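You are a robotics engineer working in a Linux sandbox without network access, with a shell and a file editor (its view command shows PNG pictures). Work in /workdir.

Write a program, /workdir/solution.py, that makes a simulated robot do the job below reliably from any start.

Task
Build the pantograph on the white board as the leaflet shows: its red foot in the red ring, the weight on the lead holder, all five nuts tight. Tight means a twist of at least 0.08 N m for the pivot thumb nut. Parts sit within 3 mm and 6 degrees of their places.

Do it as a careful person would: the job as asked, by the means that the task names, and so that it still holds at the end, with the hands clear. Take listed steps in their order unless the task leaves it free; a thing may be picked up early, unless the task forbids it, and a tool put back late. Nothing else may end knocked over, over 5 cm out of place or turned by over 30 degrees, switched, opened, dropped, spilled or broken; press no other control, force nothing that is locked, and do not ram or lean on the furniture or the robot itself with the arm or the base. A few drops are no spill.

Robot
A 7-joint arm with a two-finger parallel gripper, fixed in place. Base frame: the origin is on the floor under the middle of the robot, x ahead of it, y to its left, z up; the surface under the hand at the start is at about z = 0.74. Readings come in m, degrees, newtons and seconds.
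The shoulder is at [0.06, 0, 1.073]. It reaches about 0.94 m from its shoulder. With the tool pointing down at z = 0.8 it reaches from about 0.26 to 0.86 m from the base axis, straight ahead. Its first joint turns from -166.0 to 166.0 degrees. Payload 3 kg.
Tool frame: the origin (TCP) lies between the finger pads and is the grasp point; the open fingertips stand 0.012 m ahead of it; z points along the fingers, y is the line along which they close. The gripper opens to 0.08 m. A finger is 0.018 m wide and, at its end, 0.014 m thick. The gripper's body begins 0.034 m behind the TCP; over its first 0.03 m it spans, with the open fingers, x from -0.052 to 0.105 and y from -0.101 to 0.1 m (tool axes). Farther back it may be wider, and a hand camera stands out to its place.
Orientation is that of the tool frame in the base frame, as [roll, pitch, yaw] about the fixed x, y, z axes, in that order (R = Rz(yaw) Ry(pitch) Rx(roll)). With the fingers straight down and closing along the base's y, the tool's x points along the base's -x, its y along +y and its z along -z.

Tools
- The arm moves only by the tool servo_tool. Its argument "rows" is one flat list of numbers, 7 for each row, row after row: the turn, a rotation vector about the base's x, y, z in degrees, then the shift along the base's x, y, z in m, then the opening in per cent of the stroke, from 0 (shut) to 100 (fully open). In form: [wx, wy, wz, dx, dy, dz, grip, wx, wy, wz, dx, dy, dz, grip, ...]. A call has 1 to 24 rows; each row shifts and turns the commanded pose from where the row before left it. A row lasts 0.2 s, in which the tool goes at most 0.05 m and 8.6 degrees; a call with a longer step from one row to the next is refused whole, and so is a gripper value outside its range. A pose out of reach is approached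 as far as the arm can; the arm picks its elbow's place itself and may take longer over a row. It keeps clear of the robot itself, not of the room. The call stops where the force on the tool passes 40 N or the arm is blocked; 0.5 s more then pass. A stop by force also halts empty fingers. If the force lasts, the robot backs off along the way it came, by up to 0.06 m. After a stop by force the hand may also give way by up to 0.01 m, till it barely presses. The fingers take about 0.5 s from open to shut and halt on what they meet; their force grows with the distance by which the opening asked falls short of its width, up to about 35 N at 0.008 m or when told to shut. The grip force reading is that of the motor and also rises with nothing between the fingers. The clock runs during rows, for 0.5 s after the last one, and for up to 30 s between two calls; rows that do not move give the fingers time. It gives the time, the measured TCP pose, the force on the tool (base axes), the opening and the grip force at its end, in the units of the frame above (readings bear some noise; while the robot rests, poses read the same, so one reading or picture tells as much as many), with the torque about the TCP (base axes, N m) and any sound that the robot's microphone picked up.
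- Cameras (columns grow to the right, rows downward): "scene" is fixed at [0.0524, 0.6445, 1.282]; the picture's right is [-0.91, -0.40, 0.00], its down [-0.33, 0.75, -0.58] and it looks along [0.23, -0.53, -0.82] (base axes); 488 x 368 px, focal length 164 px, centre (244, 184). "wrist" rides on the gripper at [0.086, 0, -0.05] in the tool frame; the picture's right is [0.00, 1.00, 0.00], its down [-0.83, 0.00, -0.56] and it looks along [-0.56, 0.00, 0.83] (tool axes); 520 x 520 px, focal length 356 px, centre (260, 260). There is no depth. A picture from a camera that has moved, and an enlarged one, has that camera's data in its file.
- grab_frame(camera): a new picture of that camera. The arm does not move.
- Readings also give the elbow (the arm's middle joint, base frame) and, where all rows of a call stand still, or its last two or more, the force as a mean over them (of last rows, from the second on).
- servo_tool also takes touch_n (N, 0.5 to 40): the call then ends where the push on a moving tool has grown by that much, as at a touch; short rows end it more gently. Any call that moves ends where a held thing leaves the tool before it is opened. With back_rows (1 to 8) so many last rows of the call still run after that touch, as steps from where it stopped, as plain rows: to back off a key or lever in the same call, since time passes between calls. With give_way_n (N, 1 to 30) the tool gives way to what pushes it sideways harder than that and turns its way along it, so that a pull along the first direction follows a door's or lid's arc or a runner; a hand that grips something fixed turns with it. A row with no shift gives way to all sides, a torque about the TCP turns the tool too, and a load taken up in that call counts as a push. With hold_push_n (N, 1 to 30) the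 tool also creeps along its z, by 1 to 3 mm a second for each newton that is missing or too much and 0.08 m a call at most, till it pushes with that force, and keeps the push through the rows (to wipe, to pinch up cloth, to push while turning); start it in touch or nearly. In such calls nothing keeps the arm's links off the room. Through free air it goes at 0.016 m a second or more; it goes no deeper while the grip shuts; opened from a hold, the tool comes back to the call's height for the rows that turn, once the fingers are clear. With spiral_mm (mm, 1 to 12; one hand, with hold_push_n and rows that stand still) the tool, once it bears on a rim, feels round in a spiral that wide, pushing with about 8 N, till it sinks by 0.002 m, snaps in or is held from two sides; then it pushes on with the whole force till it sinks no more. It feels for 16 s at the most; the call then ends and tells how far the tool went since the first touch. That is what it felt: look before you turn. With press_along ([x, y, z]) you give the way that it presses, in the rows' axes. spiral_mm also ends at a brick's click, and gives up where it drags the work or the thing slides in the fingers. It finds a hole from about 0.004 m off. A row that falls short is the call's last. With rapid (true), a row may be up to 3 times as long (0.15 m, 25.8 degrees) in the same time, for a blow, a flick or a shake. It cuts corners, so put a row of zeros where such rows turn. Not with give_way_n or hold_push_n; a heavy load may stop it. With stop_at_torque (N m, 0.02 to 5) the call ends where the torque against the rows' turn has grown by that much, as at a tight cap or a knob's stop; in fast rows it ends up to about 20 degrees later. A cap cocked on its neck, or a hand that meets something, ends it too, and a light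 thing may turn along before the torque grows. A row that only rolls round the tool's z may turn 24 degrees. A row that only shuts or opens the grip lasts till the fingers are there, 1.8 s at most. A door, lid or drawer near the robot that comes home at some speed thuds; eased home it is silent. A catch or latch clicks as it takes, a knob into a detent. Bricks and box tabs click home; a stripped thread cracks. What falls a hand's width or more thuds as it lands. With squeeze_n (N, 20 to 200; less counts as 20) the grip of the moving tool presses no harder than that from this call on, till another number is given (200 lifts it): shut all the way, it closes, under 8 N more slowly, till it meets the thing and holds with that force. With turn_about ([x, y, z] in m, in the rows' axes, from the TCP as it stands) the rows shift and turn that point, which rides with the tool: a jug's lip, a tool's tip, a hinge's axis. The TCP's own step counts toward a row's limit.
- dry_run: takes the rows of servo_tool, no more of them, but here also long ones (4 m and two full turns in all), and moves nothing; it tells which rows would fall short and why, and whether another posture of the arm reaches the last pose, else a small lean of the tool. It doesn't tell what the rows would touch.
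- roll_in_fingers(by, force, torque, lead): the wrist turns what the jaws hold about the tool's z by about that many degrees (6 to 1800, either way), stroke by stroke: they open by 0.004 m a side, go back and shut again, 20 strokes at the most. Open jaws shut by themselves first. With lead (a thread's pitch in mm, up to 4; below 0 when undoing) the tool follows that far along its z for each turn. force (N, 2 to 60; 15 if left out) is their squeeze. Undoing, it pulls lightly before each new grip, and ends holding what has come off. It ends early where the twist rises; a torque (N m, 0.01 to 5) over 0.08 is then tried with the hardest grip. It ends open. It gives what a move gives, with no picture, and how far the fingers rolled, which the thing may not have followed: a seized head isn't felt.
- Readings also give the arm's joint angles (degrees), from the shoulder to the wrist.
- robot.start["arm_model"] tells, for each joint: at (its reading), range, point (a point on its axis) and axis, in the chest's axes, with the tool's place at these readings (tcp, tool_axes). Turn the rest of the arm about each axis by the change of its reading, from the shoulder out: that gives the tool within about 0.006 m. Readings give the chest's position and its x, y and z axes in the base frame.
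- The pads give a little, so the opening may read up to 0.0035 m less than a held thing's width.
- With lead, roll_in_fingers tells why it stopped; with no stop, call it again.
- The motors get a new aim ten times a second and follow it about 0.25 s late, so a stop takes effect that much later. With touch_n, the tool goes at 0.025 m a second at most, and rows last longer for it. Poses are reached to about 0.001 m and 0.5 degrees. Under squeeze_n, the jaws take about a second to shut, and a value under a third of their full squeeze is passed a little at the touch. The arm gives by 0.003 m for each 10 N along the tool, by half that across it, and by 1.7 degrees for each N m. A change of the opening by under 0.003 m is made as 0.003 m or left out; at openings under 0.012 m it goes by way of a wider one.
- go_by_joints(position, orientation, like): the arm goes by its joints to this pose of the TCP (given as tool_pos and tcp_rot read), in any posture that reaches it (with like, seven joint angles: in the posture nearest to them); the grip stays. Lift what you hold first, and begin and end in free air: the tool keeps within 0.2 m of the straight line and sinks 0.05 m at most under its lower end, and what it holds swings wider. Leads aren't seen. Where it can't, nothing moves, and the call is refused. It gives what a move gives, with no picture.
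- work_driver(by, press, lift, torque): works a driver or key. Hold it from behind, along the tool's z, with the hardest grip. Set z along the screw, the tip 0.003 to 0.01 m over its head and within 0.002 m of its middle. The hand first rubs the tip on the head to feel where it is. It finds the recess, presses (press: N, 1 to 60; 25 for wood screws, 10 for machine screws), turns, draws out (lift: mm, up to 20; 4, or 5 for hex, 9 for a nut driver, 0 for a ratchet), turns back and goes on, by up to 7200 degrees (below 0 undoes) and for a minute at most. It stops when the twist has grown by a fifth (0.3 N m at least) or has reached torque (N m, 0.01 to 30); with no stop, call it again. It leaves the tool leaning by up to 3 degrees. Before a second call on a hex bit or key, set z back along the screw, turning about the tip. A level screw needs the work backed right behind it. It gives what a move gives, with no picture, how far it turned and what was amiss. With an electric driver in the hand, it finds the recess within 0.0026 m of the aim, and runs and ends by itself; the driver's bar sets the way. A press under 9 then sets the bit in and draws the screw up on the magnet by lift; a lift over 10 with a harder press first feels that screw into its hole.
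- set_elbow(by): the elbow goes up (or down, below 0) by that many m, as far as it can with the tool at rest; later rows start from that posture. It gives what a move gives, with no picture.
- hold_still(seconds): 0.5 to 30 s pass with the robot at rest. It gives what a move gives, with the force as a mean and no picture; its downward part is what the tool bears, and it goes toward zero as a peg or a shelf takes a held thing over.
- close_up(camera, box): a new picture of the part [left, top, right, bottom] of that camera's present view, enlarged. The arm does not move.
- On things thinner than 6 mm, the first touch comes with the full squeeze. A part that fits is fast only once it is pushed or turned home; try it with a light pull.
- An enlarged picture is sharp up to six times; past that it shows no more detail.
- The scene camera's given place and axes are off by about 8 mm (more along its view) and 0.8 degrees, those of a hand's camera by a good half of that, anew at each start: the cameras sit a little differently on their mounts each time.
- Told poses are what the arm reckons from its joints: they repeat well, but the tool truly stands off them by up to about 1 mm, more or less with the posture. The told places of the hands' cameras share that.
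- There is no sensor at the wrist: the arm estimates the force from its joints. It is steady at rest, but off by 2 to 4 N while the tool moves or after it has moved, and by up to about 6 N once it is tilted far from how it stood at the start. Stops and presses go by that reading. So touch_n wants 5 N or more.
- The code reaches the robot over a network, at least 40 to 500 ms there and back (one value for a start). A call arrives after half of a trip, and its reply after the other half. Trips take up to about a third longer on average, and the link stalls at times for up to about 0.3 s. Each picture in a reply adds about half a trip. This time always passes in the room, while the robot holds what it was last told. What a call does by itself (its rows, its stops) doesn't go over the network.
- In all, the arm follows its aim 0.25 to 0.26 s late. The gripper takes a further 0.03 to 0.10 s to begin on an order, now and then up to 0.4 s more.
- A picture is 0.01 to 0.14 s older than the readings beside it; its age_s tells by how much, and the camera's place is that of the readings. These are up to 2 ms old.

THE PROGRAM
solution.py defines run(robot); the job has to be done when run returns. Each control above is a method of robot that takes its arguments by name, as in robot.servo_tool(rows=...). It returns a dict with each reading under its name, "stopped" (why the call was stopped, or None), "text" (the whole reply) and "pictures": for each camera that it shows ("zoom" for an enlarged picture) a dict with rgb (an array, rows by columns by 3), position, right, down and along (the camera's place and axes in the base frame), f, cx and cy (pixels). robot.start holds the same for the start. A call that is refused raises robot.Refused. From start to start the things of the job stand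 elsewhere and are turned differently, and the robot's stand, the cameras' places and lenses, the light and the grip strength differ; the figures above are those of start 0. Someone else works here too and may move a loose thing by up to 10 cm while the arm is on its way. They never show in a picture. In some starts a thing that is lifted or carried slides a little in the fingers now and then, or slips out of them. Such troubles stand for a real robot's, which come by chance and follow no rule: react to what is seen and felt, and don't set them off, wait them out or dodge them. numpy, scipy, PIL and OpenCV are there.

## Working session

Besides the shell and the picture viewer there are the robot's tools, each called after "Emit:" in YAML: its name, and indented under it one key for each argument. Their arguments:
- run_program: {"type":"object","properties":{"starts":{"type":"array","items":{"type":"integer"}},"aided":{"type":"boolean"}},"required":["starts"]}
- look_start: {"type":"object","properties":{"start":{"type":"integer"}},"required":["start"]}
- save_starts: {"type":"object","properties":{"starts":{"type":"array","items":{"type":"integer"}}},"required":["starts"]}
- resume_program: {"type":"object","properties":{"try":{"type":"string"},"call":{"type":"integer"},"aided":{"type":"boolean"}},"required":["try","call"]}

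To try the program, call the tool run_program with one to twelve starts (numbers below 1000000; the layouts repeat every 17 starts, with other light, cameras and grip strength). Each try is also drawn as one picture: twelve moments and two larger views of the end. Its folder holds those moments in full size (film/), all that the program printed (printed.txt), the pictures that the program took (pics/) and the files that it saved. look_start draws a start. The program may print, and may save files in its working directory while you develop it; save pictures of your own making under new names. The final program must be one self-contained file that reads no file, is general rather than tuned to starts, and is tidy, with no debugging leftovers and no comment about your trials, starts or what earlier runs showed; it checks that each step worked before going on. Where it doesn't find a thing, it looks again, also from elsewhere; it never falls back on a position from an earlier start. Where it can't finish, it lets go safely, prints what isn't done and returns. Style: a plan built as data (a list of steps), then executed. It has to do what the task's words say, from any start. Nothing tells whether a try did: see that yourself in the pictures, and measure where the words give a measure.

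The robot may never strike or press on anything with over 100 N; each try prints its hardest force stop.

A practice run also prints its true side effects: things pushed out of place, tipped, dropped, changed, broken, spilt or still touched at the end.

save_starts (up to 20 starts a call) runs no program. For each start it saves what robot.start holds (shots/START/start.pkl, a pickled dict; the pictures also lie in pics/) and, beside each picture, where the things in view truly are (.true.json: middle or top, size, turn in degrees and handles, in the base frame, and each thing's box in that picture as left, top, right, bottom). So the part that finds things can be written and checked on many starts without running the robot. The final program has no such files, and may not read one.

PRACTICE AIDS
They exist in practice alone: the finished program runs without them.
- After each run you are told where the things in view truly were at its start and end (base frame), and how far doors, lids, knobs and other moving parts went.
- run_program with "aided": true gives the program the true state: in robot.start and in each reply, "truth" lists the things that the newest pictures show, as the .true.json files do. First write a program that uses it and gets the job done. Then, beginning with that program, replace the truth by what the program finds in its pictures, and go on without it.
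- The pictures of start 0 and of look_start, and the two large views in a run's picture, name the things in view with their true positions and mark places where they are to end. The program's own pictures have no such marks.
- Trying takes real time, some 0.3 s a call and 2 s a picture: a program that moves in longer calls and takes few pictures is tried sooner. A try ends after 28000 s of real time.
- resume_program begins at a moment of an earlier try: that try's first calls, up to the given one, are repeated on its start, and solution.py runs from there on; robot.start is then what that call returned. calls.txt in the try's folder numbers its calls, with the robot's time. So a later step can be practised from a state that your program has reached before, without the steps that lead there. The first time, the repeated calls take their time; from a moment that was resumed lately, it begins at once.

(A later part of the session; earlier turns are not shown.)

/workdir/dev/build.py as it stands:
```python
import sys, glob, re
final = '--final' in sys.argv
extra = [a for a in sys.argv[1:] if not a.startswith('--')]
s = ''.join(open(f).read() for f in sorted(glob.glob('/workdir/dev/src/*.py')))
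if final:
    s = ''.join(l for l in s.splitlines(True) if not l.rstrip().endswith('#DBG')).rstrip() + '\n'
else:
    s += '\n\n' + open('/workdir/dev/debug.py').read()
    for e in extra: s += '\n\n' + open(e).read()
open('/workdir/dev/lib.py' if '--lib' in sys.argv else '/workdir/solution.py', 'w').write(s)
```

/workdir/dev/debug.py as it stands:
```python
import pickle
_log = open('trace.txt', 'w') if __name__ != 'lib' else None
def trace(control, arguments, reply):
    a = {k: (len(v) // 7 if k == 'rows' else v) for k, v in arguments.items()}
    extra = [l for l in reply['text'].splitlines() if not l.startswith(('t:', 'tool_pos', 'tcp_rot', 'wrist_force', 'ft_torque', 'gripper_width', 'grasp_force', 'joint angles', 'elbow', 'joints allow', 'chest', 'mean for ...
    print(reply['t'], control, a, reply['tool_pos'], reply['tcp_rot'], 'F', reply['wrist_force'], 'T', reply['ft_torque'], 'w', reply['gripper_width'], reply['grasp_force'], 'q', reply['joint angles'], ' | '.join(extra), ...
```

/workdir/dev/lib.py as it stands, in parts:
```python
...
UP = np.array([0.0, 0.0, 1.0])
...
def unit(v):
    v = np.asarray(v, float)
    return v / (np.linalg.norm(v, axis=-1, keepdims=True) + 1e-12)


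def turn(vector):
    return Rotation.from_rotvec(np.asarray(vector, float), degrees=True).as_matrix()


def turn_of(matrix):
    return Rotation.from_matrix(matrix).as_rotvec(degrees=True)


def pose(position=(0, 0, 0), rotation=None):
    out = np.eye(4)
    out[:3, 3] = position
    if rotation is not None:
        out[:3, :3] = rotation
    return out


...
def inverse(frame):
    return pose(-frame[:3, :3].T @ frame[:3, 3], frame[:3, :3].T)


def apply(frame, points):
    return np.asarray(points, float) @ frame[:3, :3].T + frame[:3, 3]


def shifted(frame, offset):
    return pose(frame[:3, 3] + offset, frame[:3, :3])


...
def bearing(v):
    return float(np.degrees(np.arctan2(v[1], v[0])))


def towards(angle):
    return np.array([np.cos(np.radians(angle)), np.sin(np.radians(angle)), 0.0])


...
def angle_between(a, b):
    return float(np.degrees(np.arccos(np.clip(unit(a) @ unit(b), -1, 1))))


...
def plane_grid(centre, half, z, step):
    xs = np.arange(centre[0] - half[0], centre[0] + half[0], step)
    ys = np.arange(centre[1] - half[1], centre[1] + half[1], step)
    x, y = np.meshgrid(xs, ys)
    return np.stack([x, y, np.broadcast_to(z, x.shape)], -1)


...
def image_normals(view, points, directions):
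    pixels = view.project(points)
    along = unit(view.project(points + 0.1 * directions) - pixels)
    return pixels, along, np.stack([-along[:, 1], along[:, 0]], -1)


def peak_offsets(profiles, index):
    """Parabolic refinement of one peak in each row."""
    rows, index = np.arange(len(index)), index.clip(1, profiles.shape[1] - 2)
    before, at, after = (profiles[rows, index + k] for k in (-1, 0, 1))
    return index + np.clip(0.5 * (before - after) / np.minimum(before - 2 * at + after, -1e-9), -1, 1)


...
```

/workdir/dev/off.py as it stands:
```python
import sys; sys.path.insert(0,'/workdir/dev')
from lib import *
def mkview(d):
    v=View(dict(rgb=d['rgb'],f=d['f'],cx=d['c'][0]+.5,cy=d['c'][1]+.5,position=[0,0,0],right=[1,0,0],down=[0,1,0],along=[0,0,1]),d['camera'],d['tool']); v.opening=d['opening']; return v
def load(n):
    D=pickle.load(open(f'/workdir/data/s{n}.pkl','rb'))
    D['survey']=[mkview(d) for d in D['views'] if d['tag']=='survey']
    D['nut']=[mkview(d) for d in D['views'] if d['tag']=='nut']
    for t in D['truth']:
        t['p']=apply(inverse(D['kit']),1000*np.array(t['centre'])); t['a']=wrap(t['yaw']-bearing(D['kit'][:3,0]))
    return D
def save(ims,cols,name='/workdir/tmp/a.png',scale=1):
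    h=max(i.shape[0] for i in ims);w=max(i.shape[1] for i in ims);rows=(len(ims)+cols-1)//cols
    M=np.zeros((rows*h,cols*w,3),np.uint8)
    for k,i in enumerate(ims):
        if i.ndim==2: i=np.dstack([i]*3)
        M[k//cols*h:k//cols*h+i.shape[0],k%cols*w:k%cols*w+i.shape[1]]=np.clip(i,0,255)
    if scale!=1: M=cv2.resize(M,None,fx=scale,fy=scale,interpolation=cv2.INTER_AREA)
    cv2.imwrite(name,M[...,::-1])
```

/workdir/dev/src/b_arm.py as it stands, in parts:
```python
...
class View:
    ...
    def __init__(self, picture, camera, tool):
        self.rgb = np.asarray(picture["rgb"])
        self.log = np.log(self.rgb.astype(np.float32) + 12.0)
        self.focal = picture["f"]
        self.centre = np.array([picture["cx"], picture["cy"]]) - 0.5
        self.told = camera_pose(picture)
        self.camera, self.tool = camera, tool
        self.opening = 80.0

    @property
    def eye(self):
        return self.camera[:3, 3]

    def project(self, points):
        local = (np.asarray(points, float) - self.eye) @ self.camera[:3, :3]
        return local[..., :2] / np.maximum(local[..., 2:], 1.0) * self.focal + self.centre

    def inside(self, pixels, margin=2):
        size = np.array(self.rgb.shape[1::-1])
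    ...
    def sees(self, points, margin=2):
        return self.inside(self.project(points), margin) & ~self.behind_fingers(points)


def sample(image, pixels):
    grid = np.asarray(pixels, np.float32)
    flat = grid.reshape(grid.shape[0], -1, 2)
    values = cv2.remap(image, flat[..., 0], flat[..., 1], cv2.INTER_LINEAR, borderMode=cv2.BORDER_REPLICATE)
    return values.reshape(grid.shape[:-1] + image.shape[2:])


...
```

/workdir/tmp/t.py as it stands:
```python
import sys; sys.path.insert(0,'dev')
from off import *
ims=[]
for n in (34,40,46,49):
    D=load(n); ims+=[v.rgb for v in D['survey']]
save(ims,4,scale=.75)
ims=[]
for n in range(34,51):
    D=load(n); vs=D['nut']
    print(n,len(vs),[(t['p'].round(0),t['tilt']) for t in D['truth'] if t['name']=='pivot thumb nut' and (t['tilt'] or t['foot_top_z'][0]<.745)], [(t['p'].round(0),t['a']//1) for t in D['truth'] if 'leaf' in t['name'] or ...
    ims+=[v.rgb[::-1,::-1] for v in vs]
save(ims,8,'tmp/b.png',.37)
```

View /workdir/tmp/a.png

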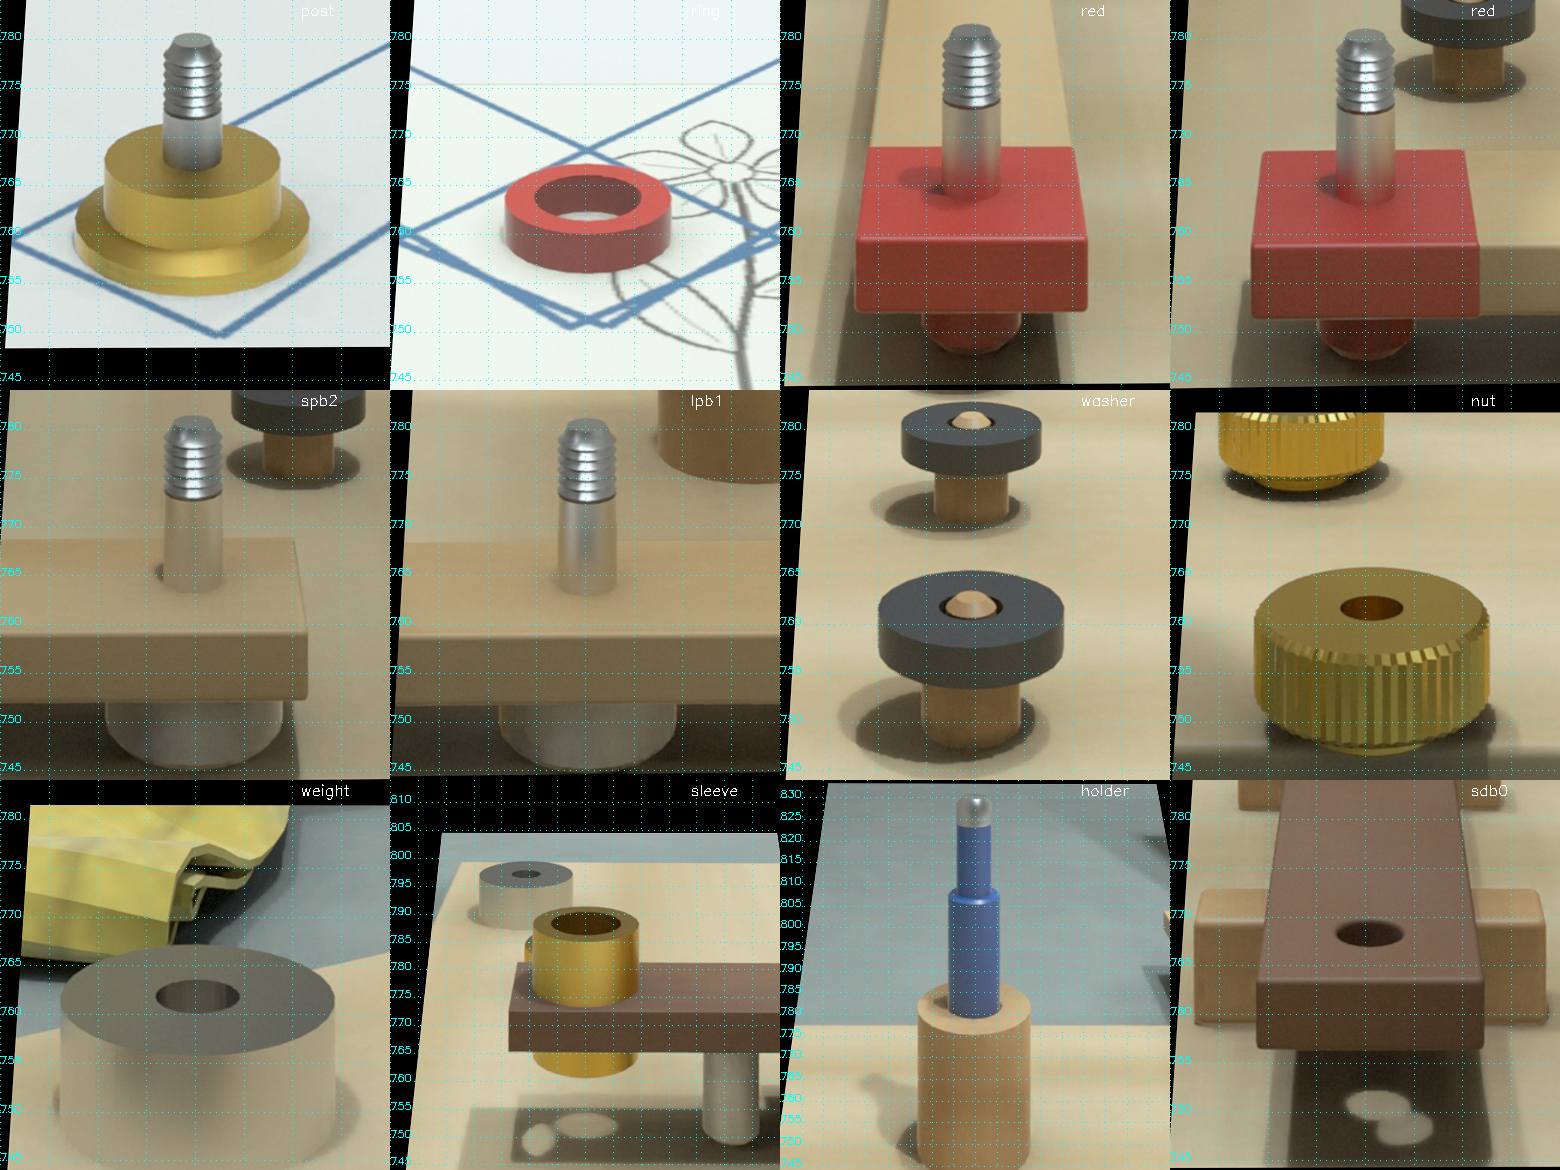

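View /workdir/tmp/b.png

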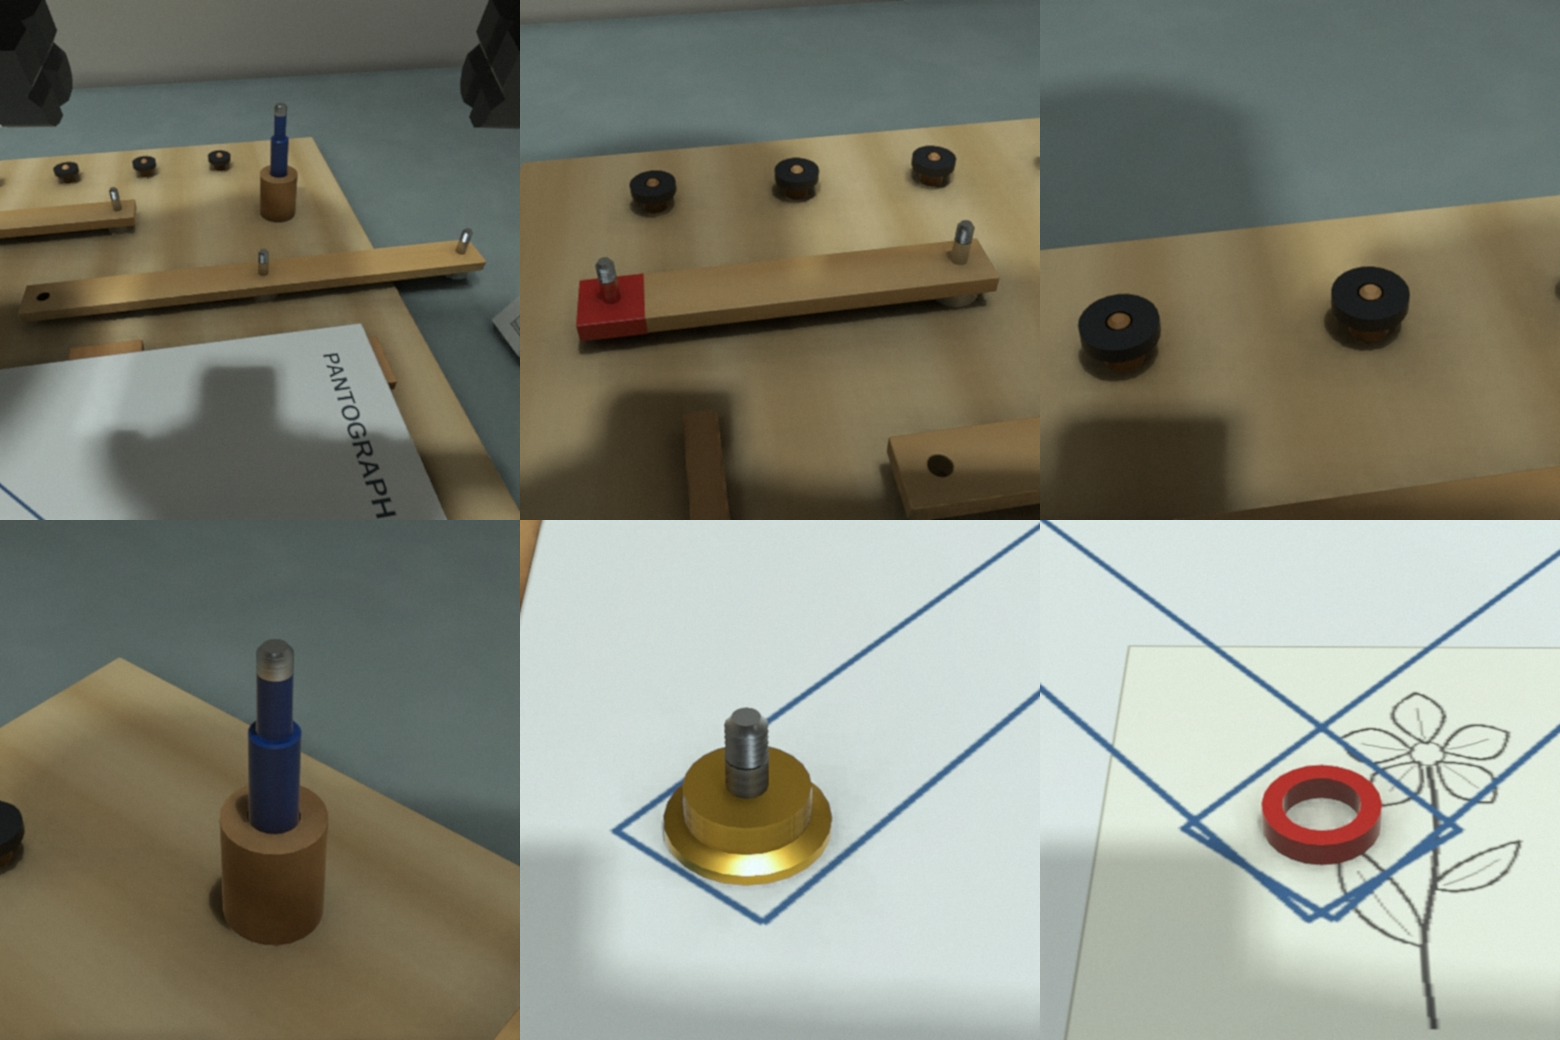

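```bash
cd /workdir; sed -i "s/wrap(t\['yaw'\]-/wrap(t.get('yaw',0)-/" dev/off.py
python3 tmp/t.py
```

```text
34 0 [] [(array([-17., 286., 114.]), 0.0), (array([380., 298.,   3.]), 45.0)]
35 0 [] [(array([ 13., 308., 114.]), 0.0), (array([380., 297.,   3.]), 90.0)]
36 4 [(array([ 320., -189.,  -13.]), 0)] [(array([-117.,  307.,  114.]), -6.0), (array([380., 298.,   3.]), 45.0)]
37 4 [(array([ 376., -171.,   -8.]), 51)] [(array([-41., 319., 115.]), -4.0), (array([380., 298.,   4.]), 44.0)]
38 4 [(array([ 343., -176.,  -11.]), 21)] [(array([379., 297.,   3.]), 45.0)]
39 4 [(array([ 361., -178.,  -13.]), 0)] [(array([-102.,  312.,  114.]), -3.0), (array([380., 297.,   3.]), 45.0)]
40 4 [(array([ 280., -191.,  -13.]), 180)] [(array([ 25., 314., 114.]), 2.0), (array([380., 298.,   3.]), 45.0)]
41 4 [(array([ 332., -171.,   -9.]), 47)] [(array([-28., 344., 114.]), -6.0), (array([380., 297.,   3.]), 45.0)]
42 4 [(array([ 268., -172.,   -8.]), 49)] [(array([-83., 323., 114.]), 4.0), (array([380., 297.,   3.]), 45.0)]
43 0 [] [(array([ -3., 346., 114.]), 8.0), (array([379., 298.,   3.]), 45.0)]
44 4 [(array([ 374., -173.,   -8.]), 90)] [(array([-49., 325., 114.]), -6.0), (array([379., 298.,   3.]), 45.0)]
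45 0 [] [(array([ 25., 340., 114.]), 5.0), (array([382., 295.,   3.]), 44.0)]
46 8 [(array([ 279., -175.,   -8.]), 90), (array([ 365., -176.,   -8.]), 90)] [(array([-27., 294., 114.]), 2.0), (array([381., 298.,   3.]), 45.0)]
47 0 [] [(array([  6., 338., 114.]), -8.0), (array([381., 298.,   3.]), 45.0)]
48 0 [] [(array([-77., 333., 114.]), 6.0), (array([380., 297.,   3.]), 45.0)]
49 4 [(array([ 331., -175.,  -11.]), 24)] [(array([ 33., 298., 114.]), -2.0), (array([380., 297.,   3.]), 44.0)]
50 4 [(array([ 257., -175.,   -8.]), 90)] [(array([ -1., 303., 114.]), 1.0), (array([380., 297.,   3.]), 44.0)]
```

View /workdir/tmp/a.png

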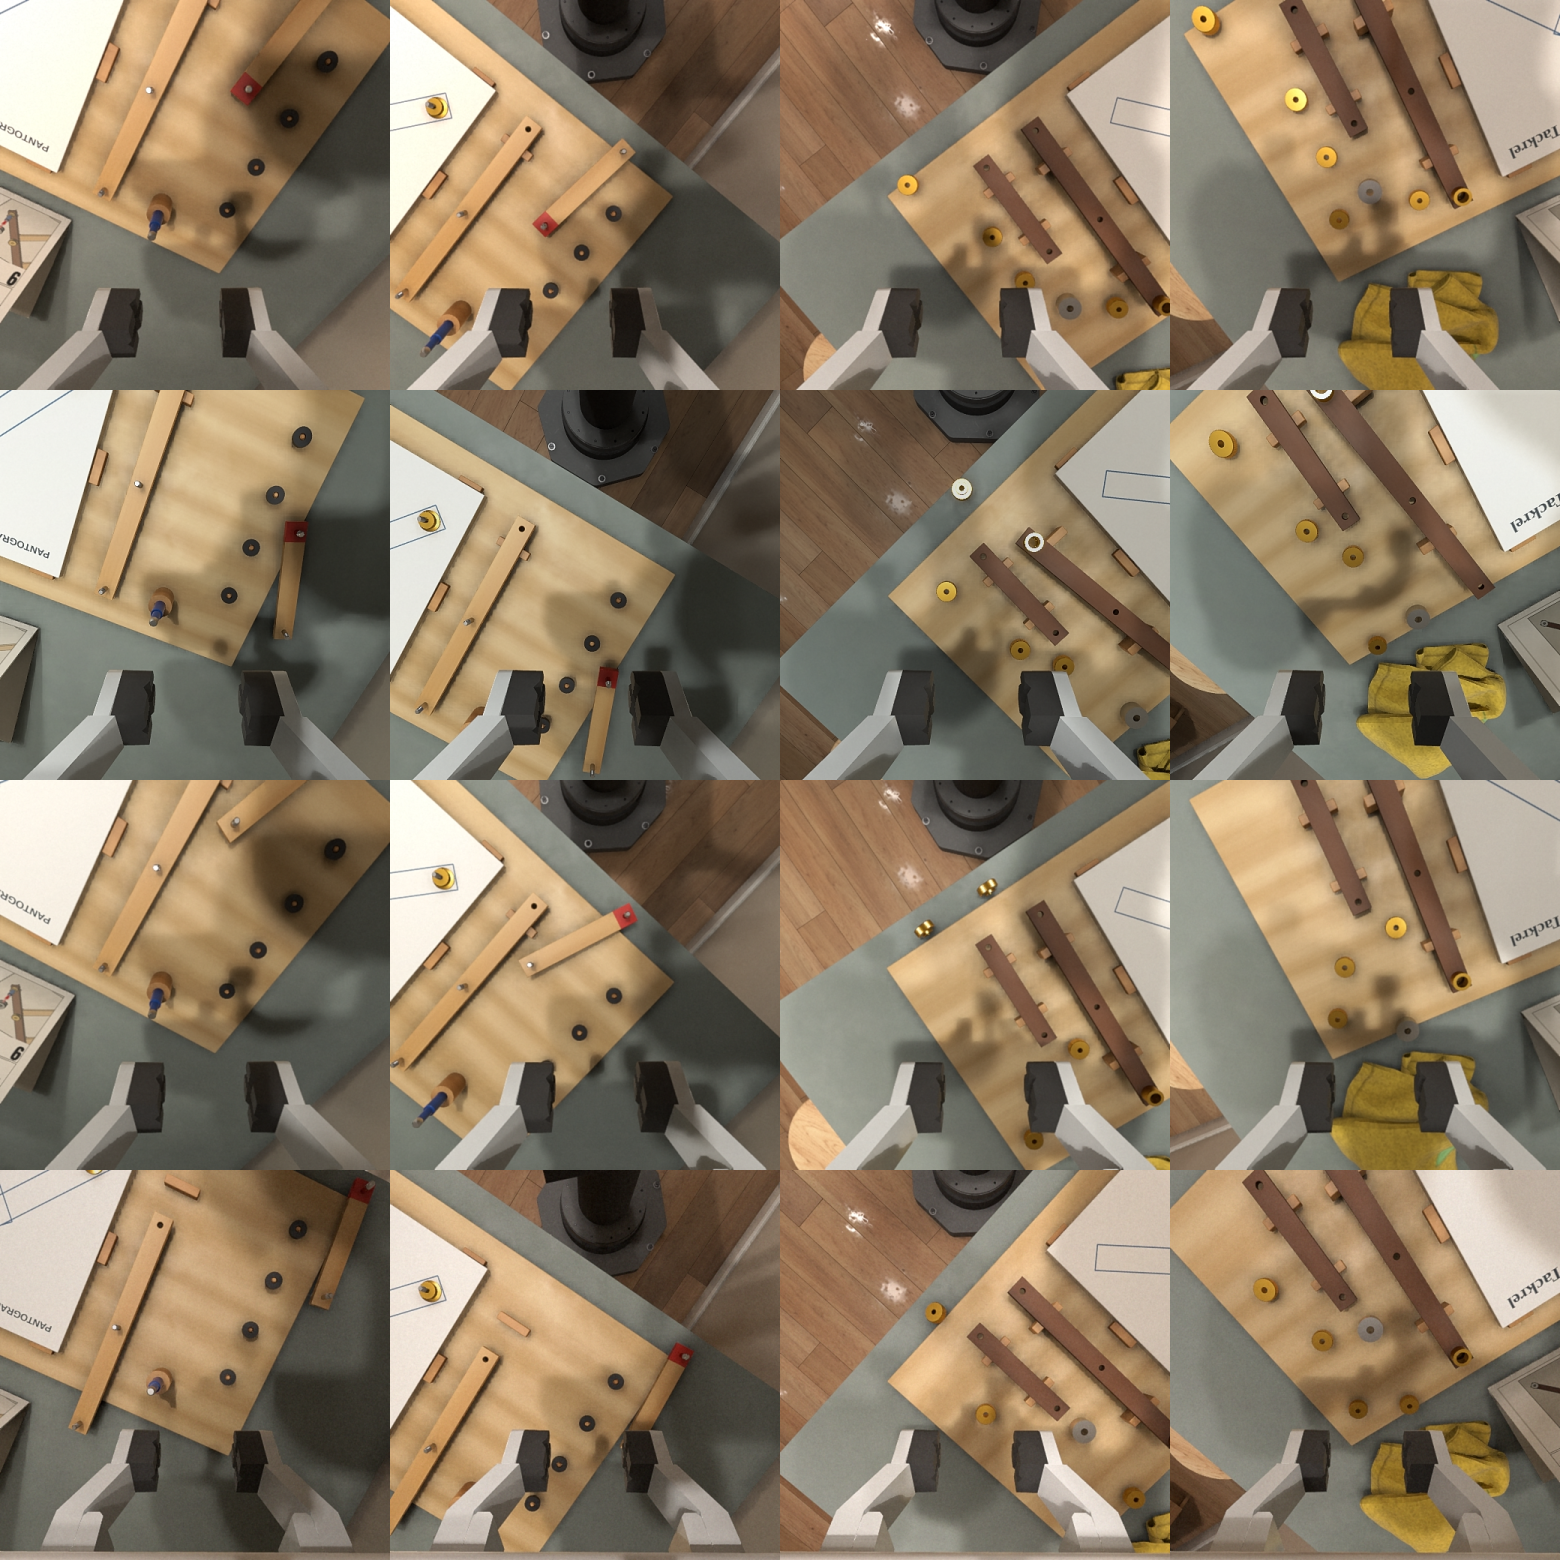

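View /workdir/tmp/b.png

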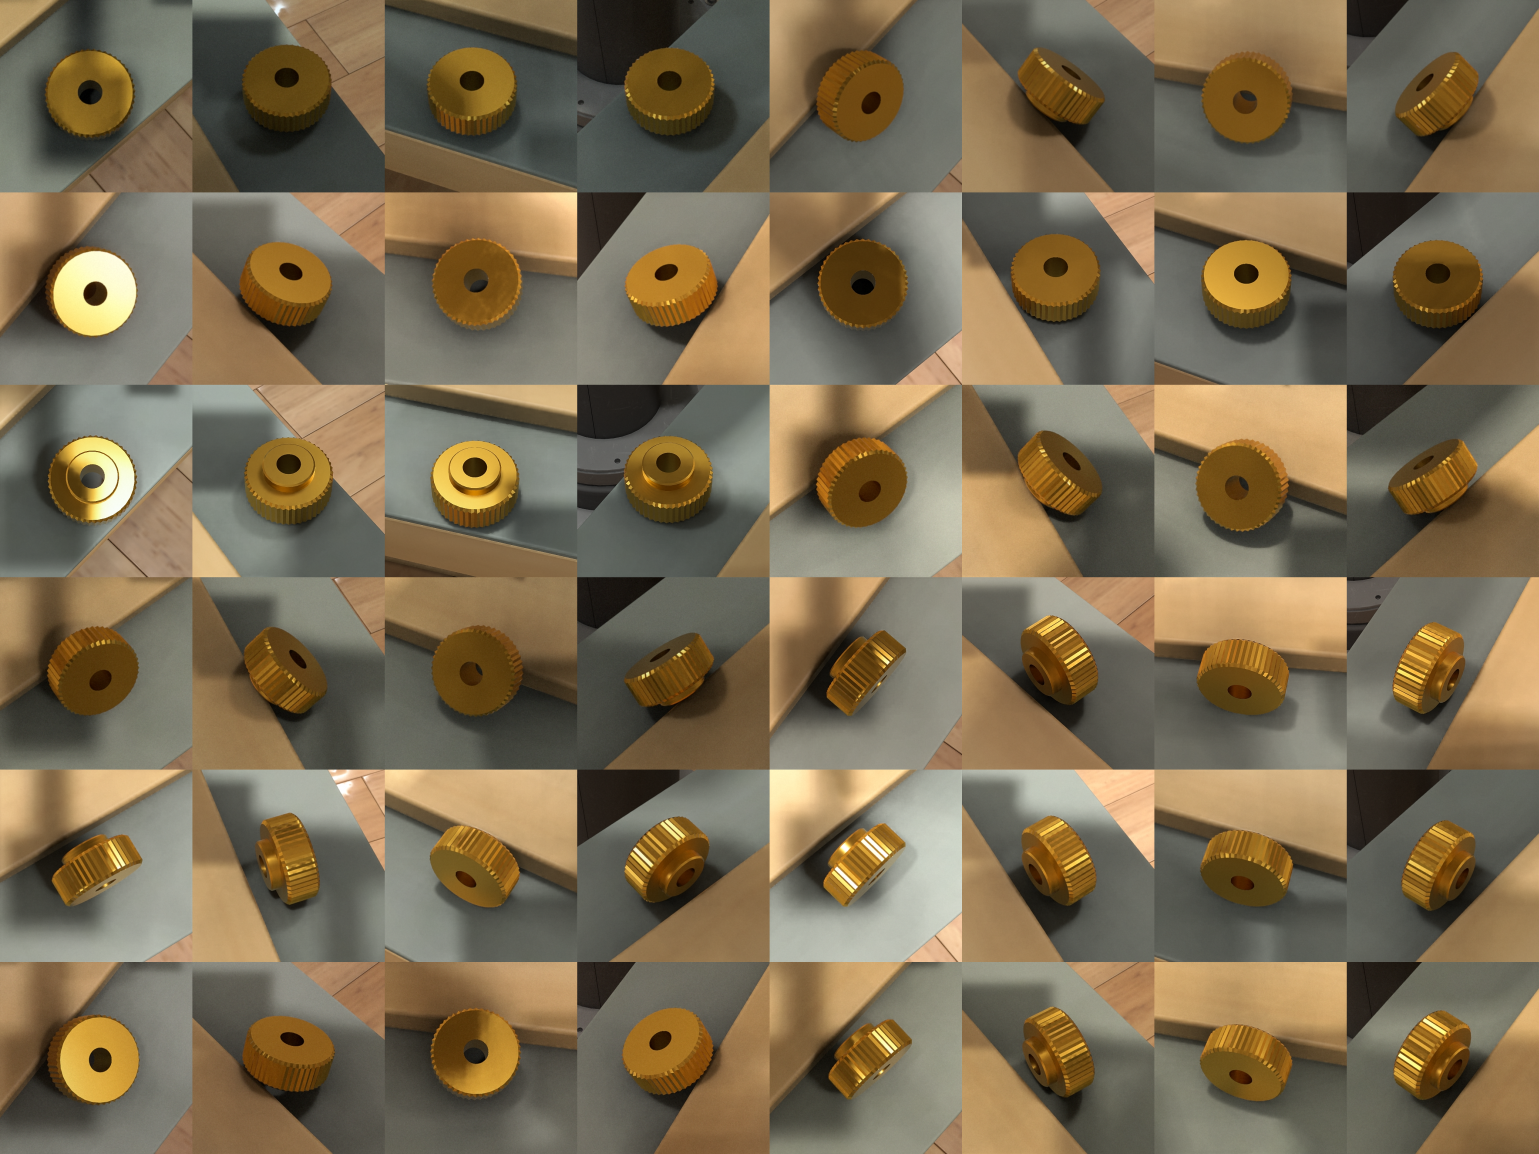

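```bash
cd /workdir
cat > dev/src/d_shapes.py <<'E'
# ---------------------------------------------------------------------------------------------
# Shapes of the parts
# ---------------------------------------------------------------------------------------------

@dataclass(frozen=True)
class Shape:
    """A part in its own frame: z is up from its underside, x runs along a bar from its first hole or stud."""
    name: str
    middle: tuple
    slabs: tuple = ()    # x from, x to, half width, z from, z to
    drums: tuple = ()    # x, radius, z from, z to
    circles: tuple = ()  # x, radius, z, weight
    width: float = 0.0   # between the fingers

    def hides(self, eye, points, skin=0.2):
        """Whether the part's own body lies on the line of sight to each point."""
        rays = points - eye + 1e-9
        hidden = np.zeros(len(points), bool)
        for x0, x1, half, z0, z1 in self.slabs:
            a = (np.array([x0, -half, z0]) + skin - eye) / rays
            b = (np.array([x1, half, z1]) - skin - eye) / rays
            enter, leave = np.minimum(a, b).max(1), np.maximum(a, b).min(1)
            hidden |= (enter < leave) & (enter < 1) & (leave > 0)
        for x, radius, z0, z1 in self.drums:
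            start = eye[:2] - [x, 0]
            square = (rays[:, :2] ** 2).sum(1)
            nearest = -(rays[:, :2] @ start) / square
            spread = nearest ** 2 - (start @ start - (radius - skin) ** 2) / square
            half = np.sqrt(spread.clip(0))
            a, b = (z0 + skin - eye[2]) / rays[:, 2], (z1 - skin - eye[2]) / rays[:, 2]
            enter, leave = np.maximum(nearest - half, np.minimum(a, b)), np.minimum(nearest + half, np.maximum(a, b))
            hidden |= (enter < leave) & (enter < 1) & (leave > 0)
        return hidden

    def edges(self, eye):
        """Points, directions and weights of the edges that show from this eye."""
        pieces = []

        def line(a, b, spacing, weight):
            a, b = np.array(a, float), np.array(b, float)
            count = int(np.clip(np.linalg.norm(b - a) / spacing, 2, 60))
            share = (np.arange(count)[:, None] + 0.5) / count
            pieces.append(np.c_[a + share * (b - a), np.tile(unit(b - a), (count, 1)), np.full(count, weight)])

        for x0, x1, half, z0, z1 in self.slabs:
            for z in (z0, z1):
                for y in (-half, half):
                    line((x0, y, z), (x1, y, z), 4.0, 1.0)
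                for x in (x0, x1):
                    line((x, -half, z), (x, half, z), 2.0, 1.0)
        for x, radius, z0, z1 in self.drums:
            distance = np.hypot(eye[0] - x, eye[1])
            if distance > 0.25 * abs(eye[2] - z1) + radius:
                for side in (-1, 1):
                    foot = [x, 0, 0] + radius * towards(
                        bearing(eye[:2] - [x, 0]) + side * np.degrees(np.arccos(radius / distance)))
                    line(foot + z0 * UP, foot + z1 * UP, 1.5, 1.0)
        for x, radius, z, weight in self.circles:
            angles = np.linspace(0, 2 * np.pi, int(12 + 3 * radius), endpoint=False)
            c, s, one = np.cos(angles), np.sin(angles), np.ones(len(angles))
            pieces.append(np.c_[x + radius * c, radius * s, z * one, -s, c, 0 * one, weight * one])
        edges = np.concatenate(pieces)
        edges = edges[~self.hides(eye, edges[:, :3])]
        return edges[:, :3], edges[:, 3:6], edges[:, 6]

    def hull(self, spacing=4.0):
        """Points all over the part's outside."""
        points = []
        for x0, x1, half, z0, z1 in self.slabs:
            points.append(box_points((x0, -half, z0), (x1, half, z1), spacing))
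        for x, radius, z0, z1 in self.drums:
            rim = np.array([[x, 0, 0] + share * radius * towards(a) for a in range(0, 360, 20) for share in (0.4, 1)])
            points += [rim + z * UP for z in np.linspace(z0, z1, int((z1 - z0) / spacing) + 2)]
        return np.concatenate(points)


def box_points(low, high, spacing):
    axes = [np.linspace(a, b, int(np.ceil(abs(b - a) / spacing)) + 1) for a, b in zip(low, high)]
    points = np.stack(np.meshgrid(*axes), -1).reshape(-1, 3)
    return points[((points == low) | (points == high)).any(1)]


BAR_THICK, FOOT, STUD_TOP = 7.0, 8.0, 23.0


def stud_circles(x, base=BAR_THICK, top=STUD_TOP):
    return (x, 3.0, base, 0.7), (x, 3.0, top - 1.7, 1.0), (x, 1.6, top, 0.7)


def hole_circles(x, radius, top, weight=1.5):
    return (x, radius, top, weight), (x, radius, 0.0, weight)


LONG_PALE = Shape(
    "long pale bar", (120, 0, 3.5), width=22.0, slabs=((-11, 251, 11, 0, 7),),
    drums=((120, 3, 7, 21.3), (240, 3, 7, 21.3), (120, 9, -8, 0), (240, 9, -8, 0)),
    circles=hole_circles(0, 3.4, 7) + stud_circles(120) + stud_circles(240))
SHORT_PALE = Shape(
    "short pale bar", (60, 0, 3.5), width=22.0, slabs=((-11.3, 11.3, 11.3, -0.2, 7.2), (11.3, 131, 11, 0, 7)),
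    drums=((0, 3, 7, 21.3), (120, 3, 7, 21.3), (0, 5, -8, 0), (120, 9, -8, 0)),
    circles=stud_circles(0) + stud_circles(120))
LONG_DARK = Shape(
    "long dark bar", (120, 0, 3.5), width=22.0, slabs=((-11, 253, 11, 0, 7),),
    drums=((240, 9.5, -6, 18), (214, 5, -19, 0)),
    circles=hole_circles(0, 3.4, 7) + hole_circles(120, 3.4, 7)
    + ((240, 9.5, 18, 1.0), (240, 6.3, 18, 1.0), (240, 9.5, 7, 1.0)))
SHORT_DARK = Shape(
    "short dark bar", (60, 0, 3.5), width=22.0, slabs=((-11, 131, 11, 0, 7),),
    circles=hole_circles(0, 3.4, 7) + hole_circles(120, 3.4, 7))
WASHER = Shape(
    "washer", (0, 0, 2), width=19.0, drums=((0, 9.5, 0, 4),),
    circles=((0, 9.5, 0, 1.0), (0, 9.5, 4, 1.0)) + hole_circles(0, 3.3, 4, 0.7))
NUT = Shape(
    "nut", (0, 0, 7), width=24.0, drums=((0, 11.9, 3.7, 11.3), (0, 11.2, 3, 12), (0, 7, 0, 3)),
    circles=((0, 11.3, 12, 1.0), (0, 11.8, 3.5, 1.0), (0, 7, 0, 1.0)) + hole_circles(0, 3.25, 12))
WEIGHT = Shape(
    "weight", (0, 0, 6), width=28.0, drums=((0, 14, 0, 12),),
    circles=((0, 14, 0, 0.6), (0, 14, 12, 1.0)) + hole_circles(0, 4.35, 12))
HOLDER = Shape(
    "lead holder", (0, 0, 55), width=12.0, drums=((0, 6, 10, 57), (0, 4, 57, 78), (0, 2, 0, 10)),
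    circles=((0, 6, 56.5, 1.0), (0, 4, 57.5, 0.5), (0, 4, 73, 1.0), (0, 3.6, 79, 1.0)))


E
cat > dev/src/e_fit.py <<'E'
# ---------------------------------------------------------------------------------------------
# Fitting shapes to pictures
# ---------------------------------------------------------------------------------------------

def colour_boost(log):
    """Stresses changes of hue over those of light and shade."""
    grey = log.mean(-1, keepdims=True)
    return ((grey + 2.5 * (log - grey)) / np.sqrt(3)).astype(np.float32)


def edge_field(image, blur, faint=0.07):
    """The doubled direction of the edge at each pixel; its length nears 1 for any clear edge."""
    smooth = cv2.GaussianBlur(image, (0, 0), blur)
    scale = 2.5 * np.hypot(blur, 1.0) / 8
    gx, gy = scale * cv2.Sobel(smooth, -1, 1, 0), scale * cv2.Sobel(smooth, -1, 0, 1)
    xx, yy, xy = (gx * gx).sum(-1), (gy * gy).sum(-1), (gx * gy).sum(-1)
    return (np.dstack([xx - yy, 2 * xy]) / (xx + yy + faint ** 2)[..., None]).astype(np.float32)


def field_of(view, blur):
    blur = round(float(np.clip(blur, 0.7, 8)) * 2) / 2
    if blur not in view.fields:
        view.fields[blur] = edge_field(colour_boost(view.log), blur)
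    return view.fields[blur]


def doubled(normals):
    return np.stack([normals[..., 0] ** 2 - normals[..., 1] ** 2, 2 * normals[..., 0] * normals[..., 1]], -1)


def pixels_per_mm(view, points):
    return view.focal / np.maximum((points - view.eye) @ view.camera[:3, 2], 20.0)


def visible_edges(view, shape, place):
    """The shape's edges that this view shows: points in its own frame, in the kit's, directions and weights."""
    local, directions, weights = shape.edges(apply(inverse(place), view.eye))
    points = apply(place, local)
    shown = view.sees(points, 3)
    for other, there in view.blockers:
        back = inverse(there)
        shown &= ~other.hides(apply(back, view.eye), apply(back, points), -0.5)
    return local[shown], points[shown], directions[shown] @ place[:3, :3].T, weights[shown]


def edge_scores(view, shape, place, offsets, tolerance):
    """How well the shape's edges lie on the picture's, from -1 to 1, for each shift of the shape."""
    _, points, directions, weights = visible_edges(view, shape, place)
    if len(points) < 8:
        return np.zeros(len(offsets))
    field = field_of(view, 0.5 * tolerance * np.median(pixels_per_mm(view, points)))
    wanted = doubled(image_normals(view, points, directions)[2]) * weights[:, None]
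    return np.einsum("ijk,jk->i", sample(field, view.project(points + offsets[:, None])), wanted) / weights.sum()


def nearest_edges(view, points, directions, reach):
    """The clearest edge within reach of each point: where it is, its normal and how much it counts."""
    pixels, along, normals = image_normals(view, points, directions)
    scale = pixels_per_mm(view, points)
    span = np.maximum(reach * scale, 2.0)
    steps = np.linspace(-1, 1, 33)
    smooth = view.smooth(np.clip(np.median(span) / 8, 0.7, 3.0))
    across = pixels[:, None] + (span[:, None] * steps)[..., None] * normals[:, None]
    half = np.maximum(span / 8, 1.0)[:, None, None] * normals[:, None]
    side = np.maximum(0.25 * scale, 1.0)[:, None, None] * along[:, None]
    change = sum(sample(smooth, across + half + k * side) - sample(smooth, across - half + k * side) for k in (-1, 0, 1))
    strength = np.linalg.norm(change, axis=-1) / 3
    crest = np.zeros(strength.shape, bool)
    crest[:, 1:-1] = (strength[:, 1:-1] >= strength[:, :-2]) & (strength[:, 1:-1] > strength[:, 2:])
    merit = crest * np.sqrt(strength) * np.exp(-0.8 * steps ** 2)
    index = merit.argmax(1)
    contrast = (crest * strength)[np.arange(len(index)), index]
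    offset = span * (peak_offsets(strength, index) / 16 - 1)
    return pixels + offset[:, None] * normals, normals, contrast ** 2 / (contrast ** 2 + 0.04 ** 2)


def moved(place, pivot, x):
    """The pose after a shift and a turn about the pivot, both in the shape's own axes."""
    rotation = turn(x[3:])
    return place @ pose(x[:3] + pivot - rotation @ pivot, rotation)


def refine(views, shape, place, doubt, reaches=(1.6, 1.0, 0.6, 0.4), expected=None):
    """Draws the shape onto the nearest edges. Doubt is how far it may shift and turn from the expected pose."""
    pivot, doubt = np.array(shape.middle, float), np.asarray(doubt, float)
    expected = place if expected is None else expected
    change = inverse(expected) @ place
    x = np.r_[apply(change, pivot) - pivot, turn_of(change[:3, :3])]
    for reach in reaches:
        place, seen = moved(expected, pivot, x), []
        for view in views:
            local, points, directions, weights = visible_edges(view, shape, place)
            if len(points) >= 8:
                pixels, normals, clear = nearest_edges(view, points, directions, reach)
                seen.append((view, local, pixels, normals / pixels_per_mm(view, points)[:, None], weights * clear))
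        if not seen:
            break

        def misses(y):
            there = moved(expected, pivot, y)
            return np.concatenate([((v.project(apply(there, p)) - q) * n).sum(1) for v, p, q, n, _ in seen])

        weights = np.concatenate([s[4] for s in seen])
        for _ in range(4):
            miss = misses(x)
            slope = np.stack([(misses(x + 0.01 * e) - miss) / 0.01 for e in np.eye(6)], 1)
            trust = weights / (1 + (miss / (0.35 * reach)) ** 2) ** 2 / EDGE_DOUBT ** 2
            x = x - np.linalg.solve(slope.T @ (slope * trust[:, None]) + np.diag(doubt ** -2.0),
                                    slope.T @ (miss * trust) + x / doubt ** 2)
    return moved(expected, pivot, x)


def agreement(views, shape, place, tolerance=0.3):
    """The share of the shape's edges that have a like edge of the pictures right on them."""
    hits = total = 0.0
    for view in views:
        _, points, directions, weights = visible_edges(view, shape, place)
        if len(points) >= 8:
            scale = pixels_per_mm(view, points)
            found, normals, clear = nearest_edges(view, points, directions, 2 * tolerance)
            miss = np.linalg.norm(found - view.project(points), axis=1) / np.maximum(tolerance * scale, 1.0)
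            aligned = (sample(field_of(view, 0.2 * np.median(scale)), found[None])[0] * doubled(normals)).sum(1)
            hits += (weights * clear * np.exp(-0.5 * miss ** 4) * (2.5 * aligned).clip(0, 1)).sum()
            total += weights.sum()
    return hits / max(total, 15.0)


EDGE_DOUBT = 0.4


def locate(views, shape, guesses, across, along, doubt, step=1.0, tries=3, expected=None):
    """The pose near one of the guesses that fits the views best, and its agreement with them."""
    grid = plane_grid((0, 0), (across + 0.01, across + 0.01), 0.0, step).reshape(-1, 3)
    grid = grid[np.linalg.norm(grid, axis=1) <= across + step]
    depths = np.arange(-along, along + 0.01, step)
    coarse = []
    for guess in guesses:
        ray = unit(apply(guess, shape.middle) - views[0].eye)
        side = unit(np.cross(views[0].camera[:3, 1], ray))
        offsets = grid @ np.array([side, np.cross(ray, side), ray])
        guess = shifted(guess, offsets[edge_scores(views[0], shape, guess, offsets, step).argmax()])
        ray = unit(apply(guess, shape.middle) - views[0].eye)
        offsets = np.concatenate([depths[:, None] * ray + k * step * side for k in (-0.7, 0, 0.7)])
        scores = sum(edge_scores(view, shape, guess, offsets, step) for view in views)
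        coarse.append((scores.max(), shifted(guess, offsets[scores.argmax()])))
    coarse.sort(key=lambda entry: -entry[0])
    fits = [refine(views, shape, guess, doubt, expected=expected) for _, guess in coarse[:tries]]
    scores = [agreement(views, shape, fit) for fit in fits]
    return fits[int(np.argmax(scores))], max(scores)


def upright(axis):
    """The least turn that takes the z axis to this axis."""
    hinge = np.cross(UP, axis)
    return turn(angle_between(UP, axis) * (unit(hinge) if np.linalg.norm(hinge) > 1e-6 else np.array([1.0, 0, 0])))


def posed(shape, middle, rotation):
    return pose(np.asarray(middle) - rotation @ np.array(shape.middle, float), rotation)


def all_directions(count):
    z = 1 - 2 * np.arange(count) / (count - 1)
    return [np.sqrt(1 - h * h) * towards(137.508 * k) + h * UP for k, h in enumerate(z)]


E
python3 - <<'E'
s=open('/workdir/dev/src/b_arm.py').read()
s=s.replace('''        self.opening = 80.0

    @property
    def eye''','''        self.opening = 80.0
        self.blockers, self.fields, self.smoothed = [], {}, {}

    def smooth(self, blur):
        blur = round(float(blur) * 2) / 2
        if blur not in self.smoothed:
            self.smoothed[blur] = cv2.GaussianBlur(colour_boost(self.log), (0, 0), blur)
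        return self.smoothed[blur]

    @property
    def eye''')
open('/workdir/dev/src/b_arm.py','w').write(s)
E
cat >> dev/debug.py <<'E'
def overlay(view, items, gamma=0.75):
    im = (255 * (view.rgb / 255.) ** gamma).astype('u1')
    for shape, place in items:
        for p in view.project(visible_edges(view, shape, place)[1]):
            cv2.circle(im, (int(p[0] * 16), int(p[1] * 16)), 20, (0, 255, 255), -1, cv2.LINE_AA, 4)
    return im
E
python3 dev/build.py --lib; cat > tmp/t.py <<'E'
import sys,time; sys.path.insert(0,'dev')
from off import *
ims=[]
for n in range(34,51):
    D=load(n); vs=D['nut']
    T=[t for t in D['truth'] if t['name']=='pivot thumb nut' and (t['tilt'] or t['foot_top_z'][0]<.745)]
    for k,t in enumerate(T):
      for pair in ((0,1),(2,3),(0,2),(1,3)):
        V=[vs[4*k+j] for j in pair]; t0=time.time()
        p=t['p']+[3,-2,4]
        f,s=locate(V,NUT,[posed(NUT,p,upright(d)) for d in all_directions(150)],7,10,[5,5,5,20,20,1],tries=6)
        print(n,pair,t['tilt'],'->',round(angle_between(f[:3,2],UP),1),round(bearing(f[:3,2])),(apply(f,[0,0,6])-t['p']).round(1),round(s,2),round(time.time()-t0,1))
        if pair==(0,1): ims+=[overlay(v,[(NUT,f)])[60:460,60:460] for v in V]
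save(ims,6,scale=.6)
E
python3 tmp/t.py
```

```text
36 (0, 1) 0 -> 0.9 -51 [-0.7 -0.2 -0. ] 0.86 1.1
36 (2, 3) 0 -> 0.9 143 [-0.3 -0.6  0.3] 0.9 1.1
36 (0, 2) 0 -> 0.8 148 [-0.5 -0.2 -0.3] 0.9 0.8
36 (1, 3) 0 -> 0.6 84 [-0.6 -0.6 -0.2] 0.81 0.8
37 (0, 1) 51 -> 51.3 -86 [-0.1 -0.1  0.8] 0.88 0.9
37 (2, 3) 51 -> 51.3 -87 [ 0.1 -0.3  0.3] 0.83 1.1
37 (0, 2) 51 -> 51.4 -86 [ 0.1  0.  -0.2] 0.88 0.8
37 (1, 3) 51 -> 51.0 -87 [ 0.  -0.2  0.5] 0.87 0.8
38 (0, 1) 21 -> 21.3 -98 [ 0.1  0.2 -1.2] 0.97 1.0
38 (2, 3) 21 -> 21.4 -101 [-0.   0.7  0.2] 0.85 1.0
38 (0, 2) 21 -> 21.6 -98 [-0.1 -0.   1.1] 0.92 0.9
38 (1, 3) 21 -> 21.8 -98 [-0.4  0.7 -0.3] 0.91 0.8
39 (0, 1) 0 -> 0.8 8 [0.3 0.1 1. ] 0.86 0.9
39 (2, 3) 0 -> 1.8 173 [ 0.5 -0.3  0.4] 0.87 1.0
39 (0, 2) 0 -> 1.2 -177 [ 0.4 -0.2  0.4] 0.78 0.7
39 (1, 3) 0 -> 1.1 -109 [ 0.7 -0.1  0.6] 0.87 0.8
40 (0, 1) 180 -> 179.5 -65 [-0.4 -0.4  0.1] 0.96 1.0
40 (2, 3) 180 -> 179.5 177 [-0.5 -0.5 -0. ] 0.92 1.0
40 (0, 2) 180 -> 179.1 165 [-0.6 -0.3 -0.2] 0.92 0.8
40 (1, 3) 180 -> 179.6 -127 [-0.4 -0.4  0.2] 0.94 0.8
41 (0, 1) 47 -> 47.8 -90 [-0.4 -0.6  0.5] 0.81 1.0
41 (2, 3) 47 -> 47.4 -91 [-0.1 -1.1 -0. ] 0.87 1.0
41 (0, 2) 47 -> 48.1 -91 [-0.4 -0.5 -0.6] 0.9 0.7
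41 (1, 3) 47 -> 46.3 -90 [ 0.1 -0.8  0.1] 0.74 0.7
42 (0, 1) 49 -> 50.0 -93 [-0.4  1.1 -0.1] 0.75 0.9
42 (2, 3) 49 -> 47.1 -86 [-0.2  0.6  0.2] 0.64 0.9
42 (0, 2) 49 -> 49.4 -93 [-0.4  1.1 -0.6] 0.89 0.7
42 (1, 3) 49 -> 42.3 -95 [ 0.3  0.6 -0.5] 0.54 0.7
44 (0, 1) 90 -> 90.0 -95 [ 0.6 -0.6  0.6] 0.76 0.9
44 (2, 3) 90 -> 89.9 -96 [ 0.5 -1.1  0.8] 0.83 0.9
44 (0, 2) 90 -> 90.0 -95 [ 0.3 -0.5 -0. ] 0.82 0.7
44 (1, 3) 90 -> 88.5 -95 [ 0.8 -1.1  0.9] 0.63 0.7
46 (0, 1) 90 -> 89.7 -92 [ 0.1 -0.3 -0.4] 0.7 0.9
46 (2, 3) 90 -> 90.3 -91 [ 0.1 -0.1 -0.4] 0.85 0.9
46 (0, 2) 90 -> 90.3 -90 [ 0.3 -0.5  0.3] 0.79 0.7
46 (1, 3) 90 -> 90.8 -91 [ 0.1 -0.1 -0.3] 0.82 0.7
46 (0, 1) 90 -> 86.6 -89 [ 0.6 -0.1 -1.4] 0.55 0.9
46 (2, 3) 90 -> 90.8 -84 [ 0.2  0.5 -0.5] 0.86 1.0
46 (0, 2) 90 -> 90.4 -84 [ 0.4  0.2 -0. ] 0.84 0.7
46 (1, 3) 90 -> 91.0 -84 [ 0.1  0.7 -0.5] 0.84 0.7
49 (0, 1) 24 -> 24.7 -73 [-0.7  0.1 -0.3] 0.95 0.8
49 (2, 3) 24 -> 24.5 -74 [-0.9 -0.  -0.1] 0.9 0.9
49 (0, 2) 24 -> 25.7 -78 [-0.5  0.2  0. ] 0.94 0.7
49 (1, 3) 24 -> 25.0 -74 [-0.9  0.2  0.1] 0.94 0.7
50 (0, 1) 90 -> 89.9 -96 [ 0.3 -0.2 -0.2] 0.76 0.8
50 (2, 3) 90 -> 90.4 -96 [ 0.4 -0.4 -0.1] 0.88 0.8
50 (0, 2) 90 -> 90.1 -95 [ 0.3 -0.2 -0.4] 0.82 0.6
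50 (1, 3) 90 -> 89.6 -96 [ 0.5 -0.2  0.1] 0.79 0.7
```

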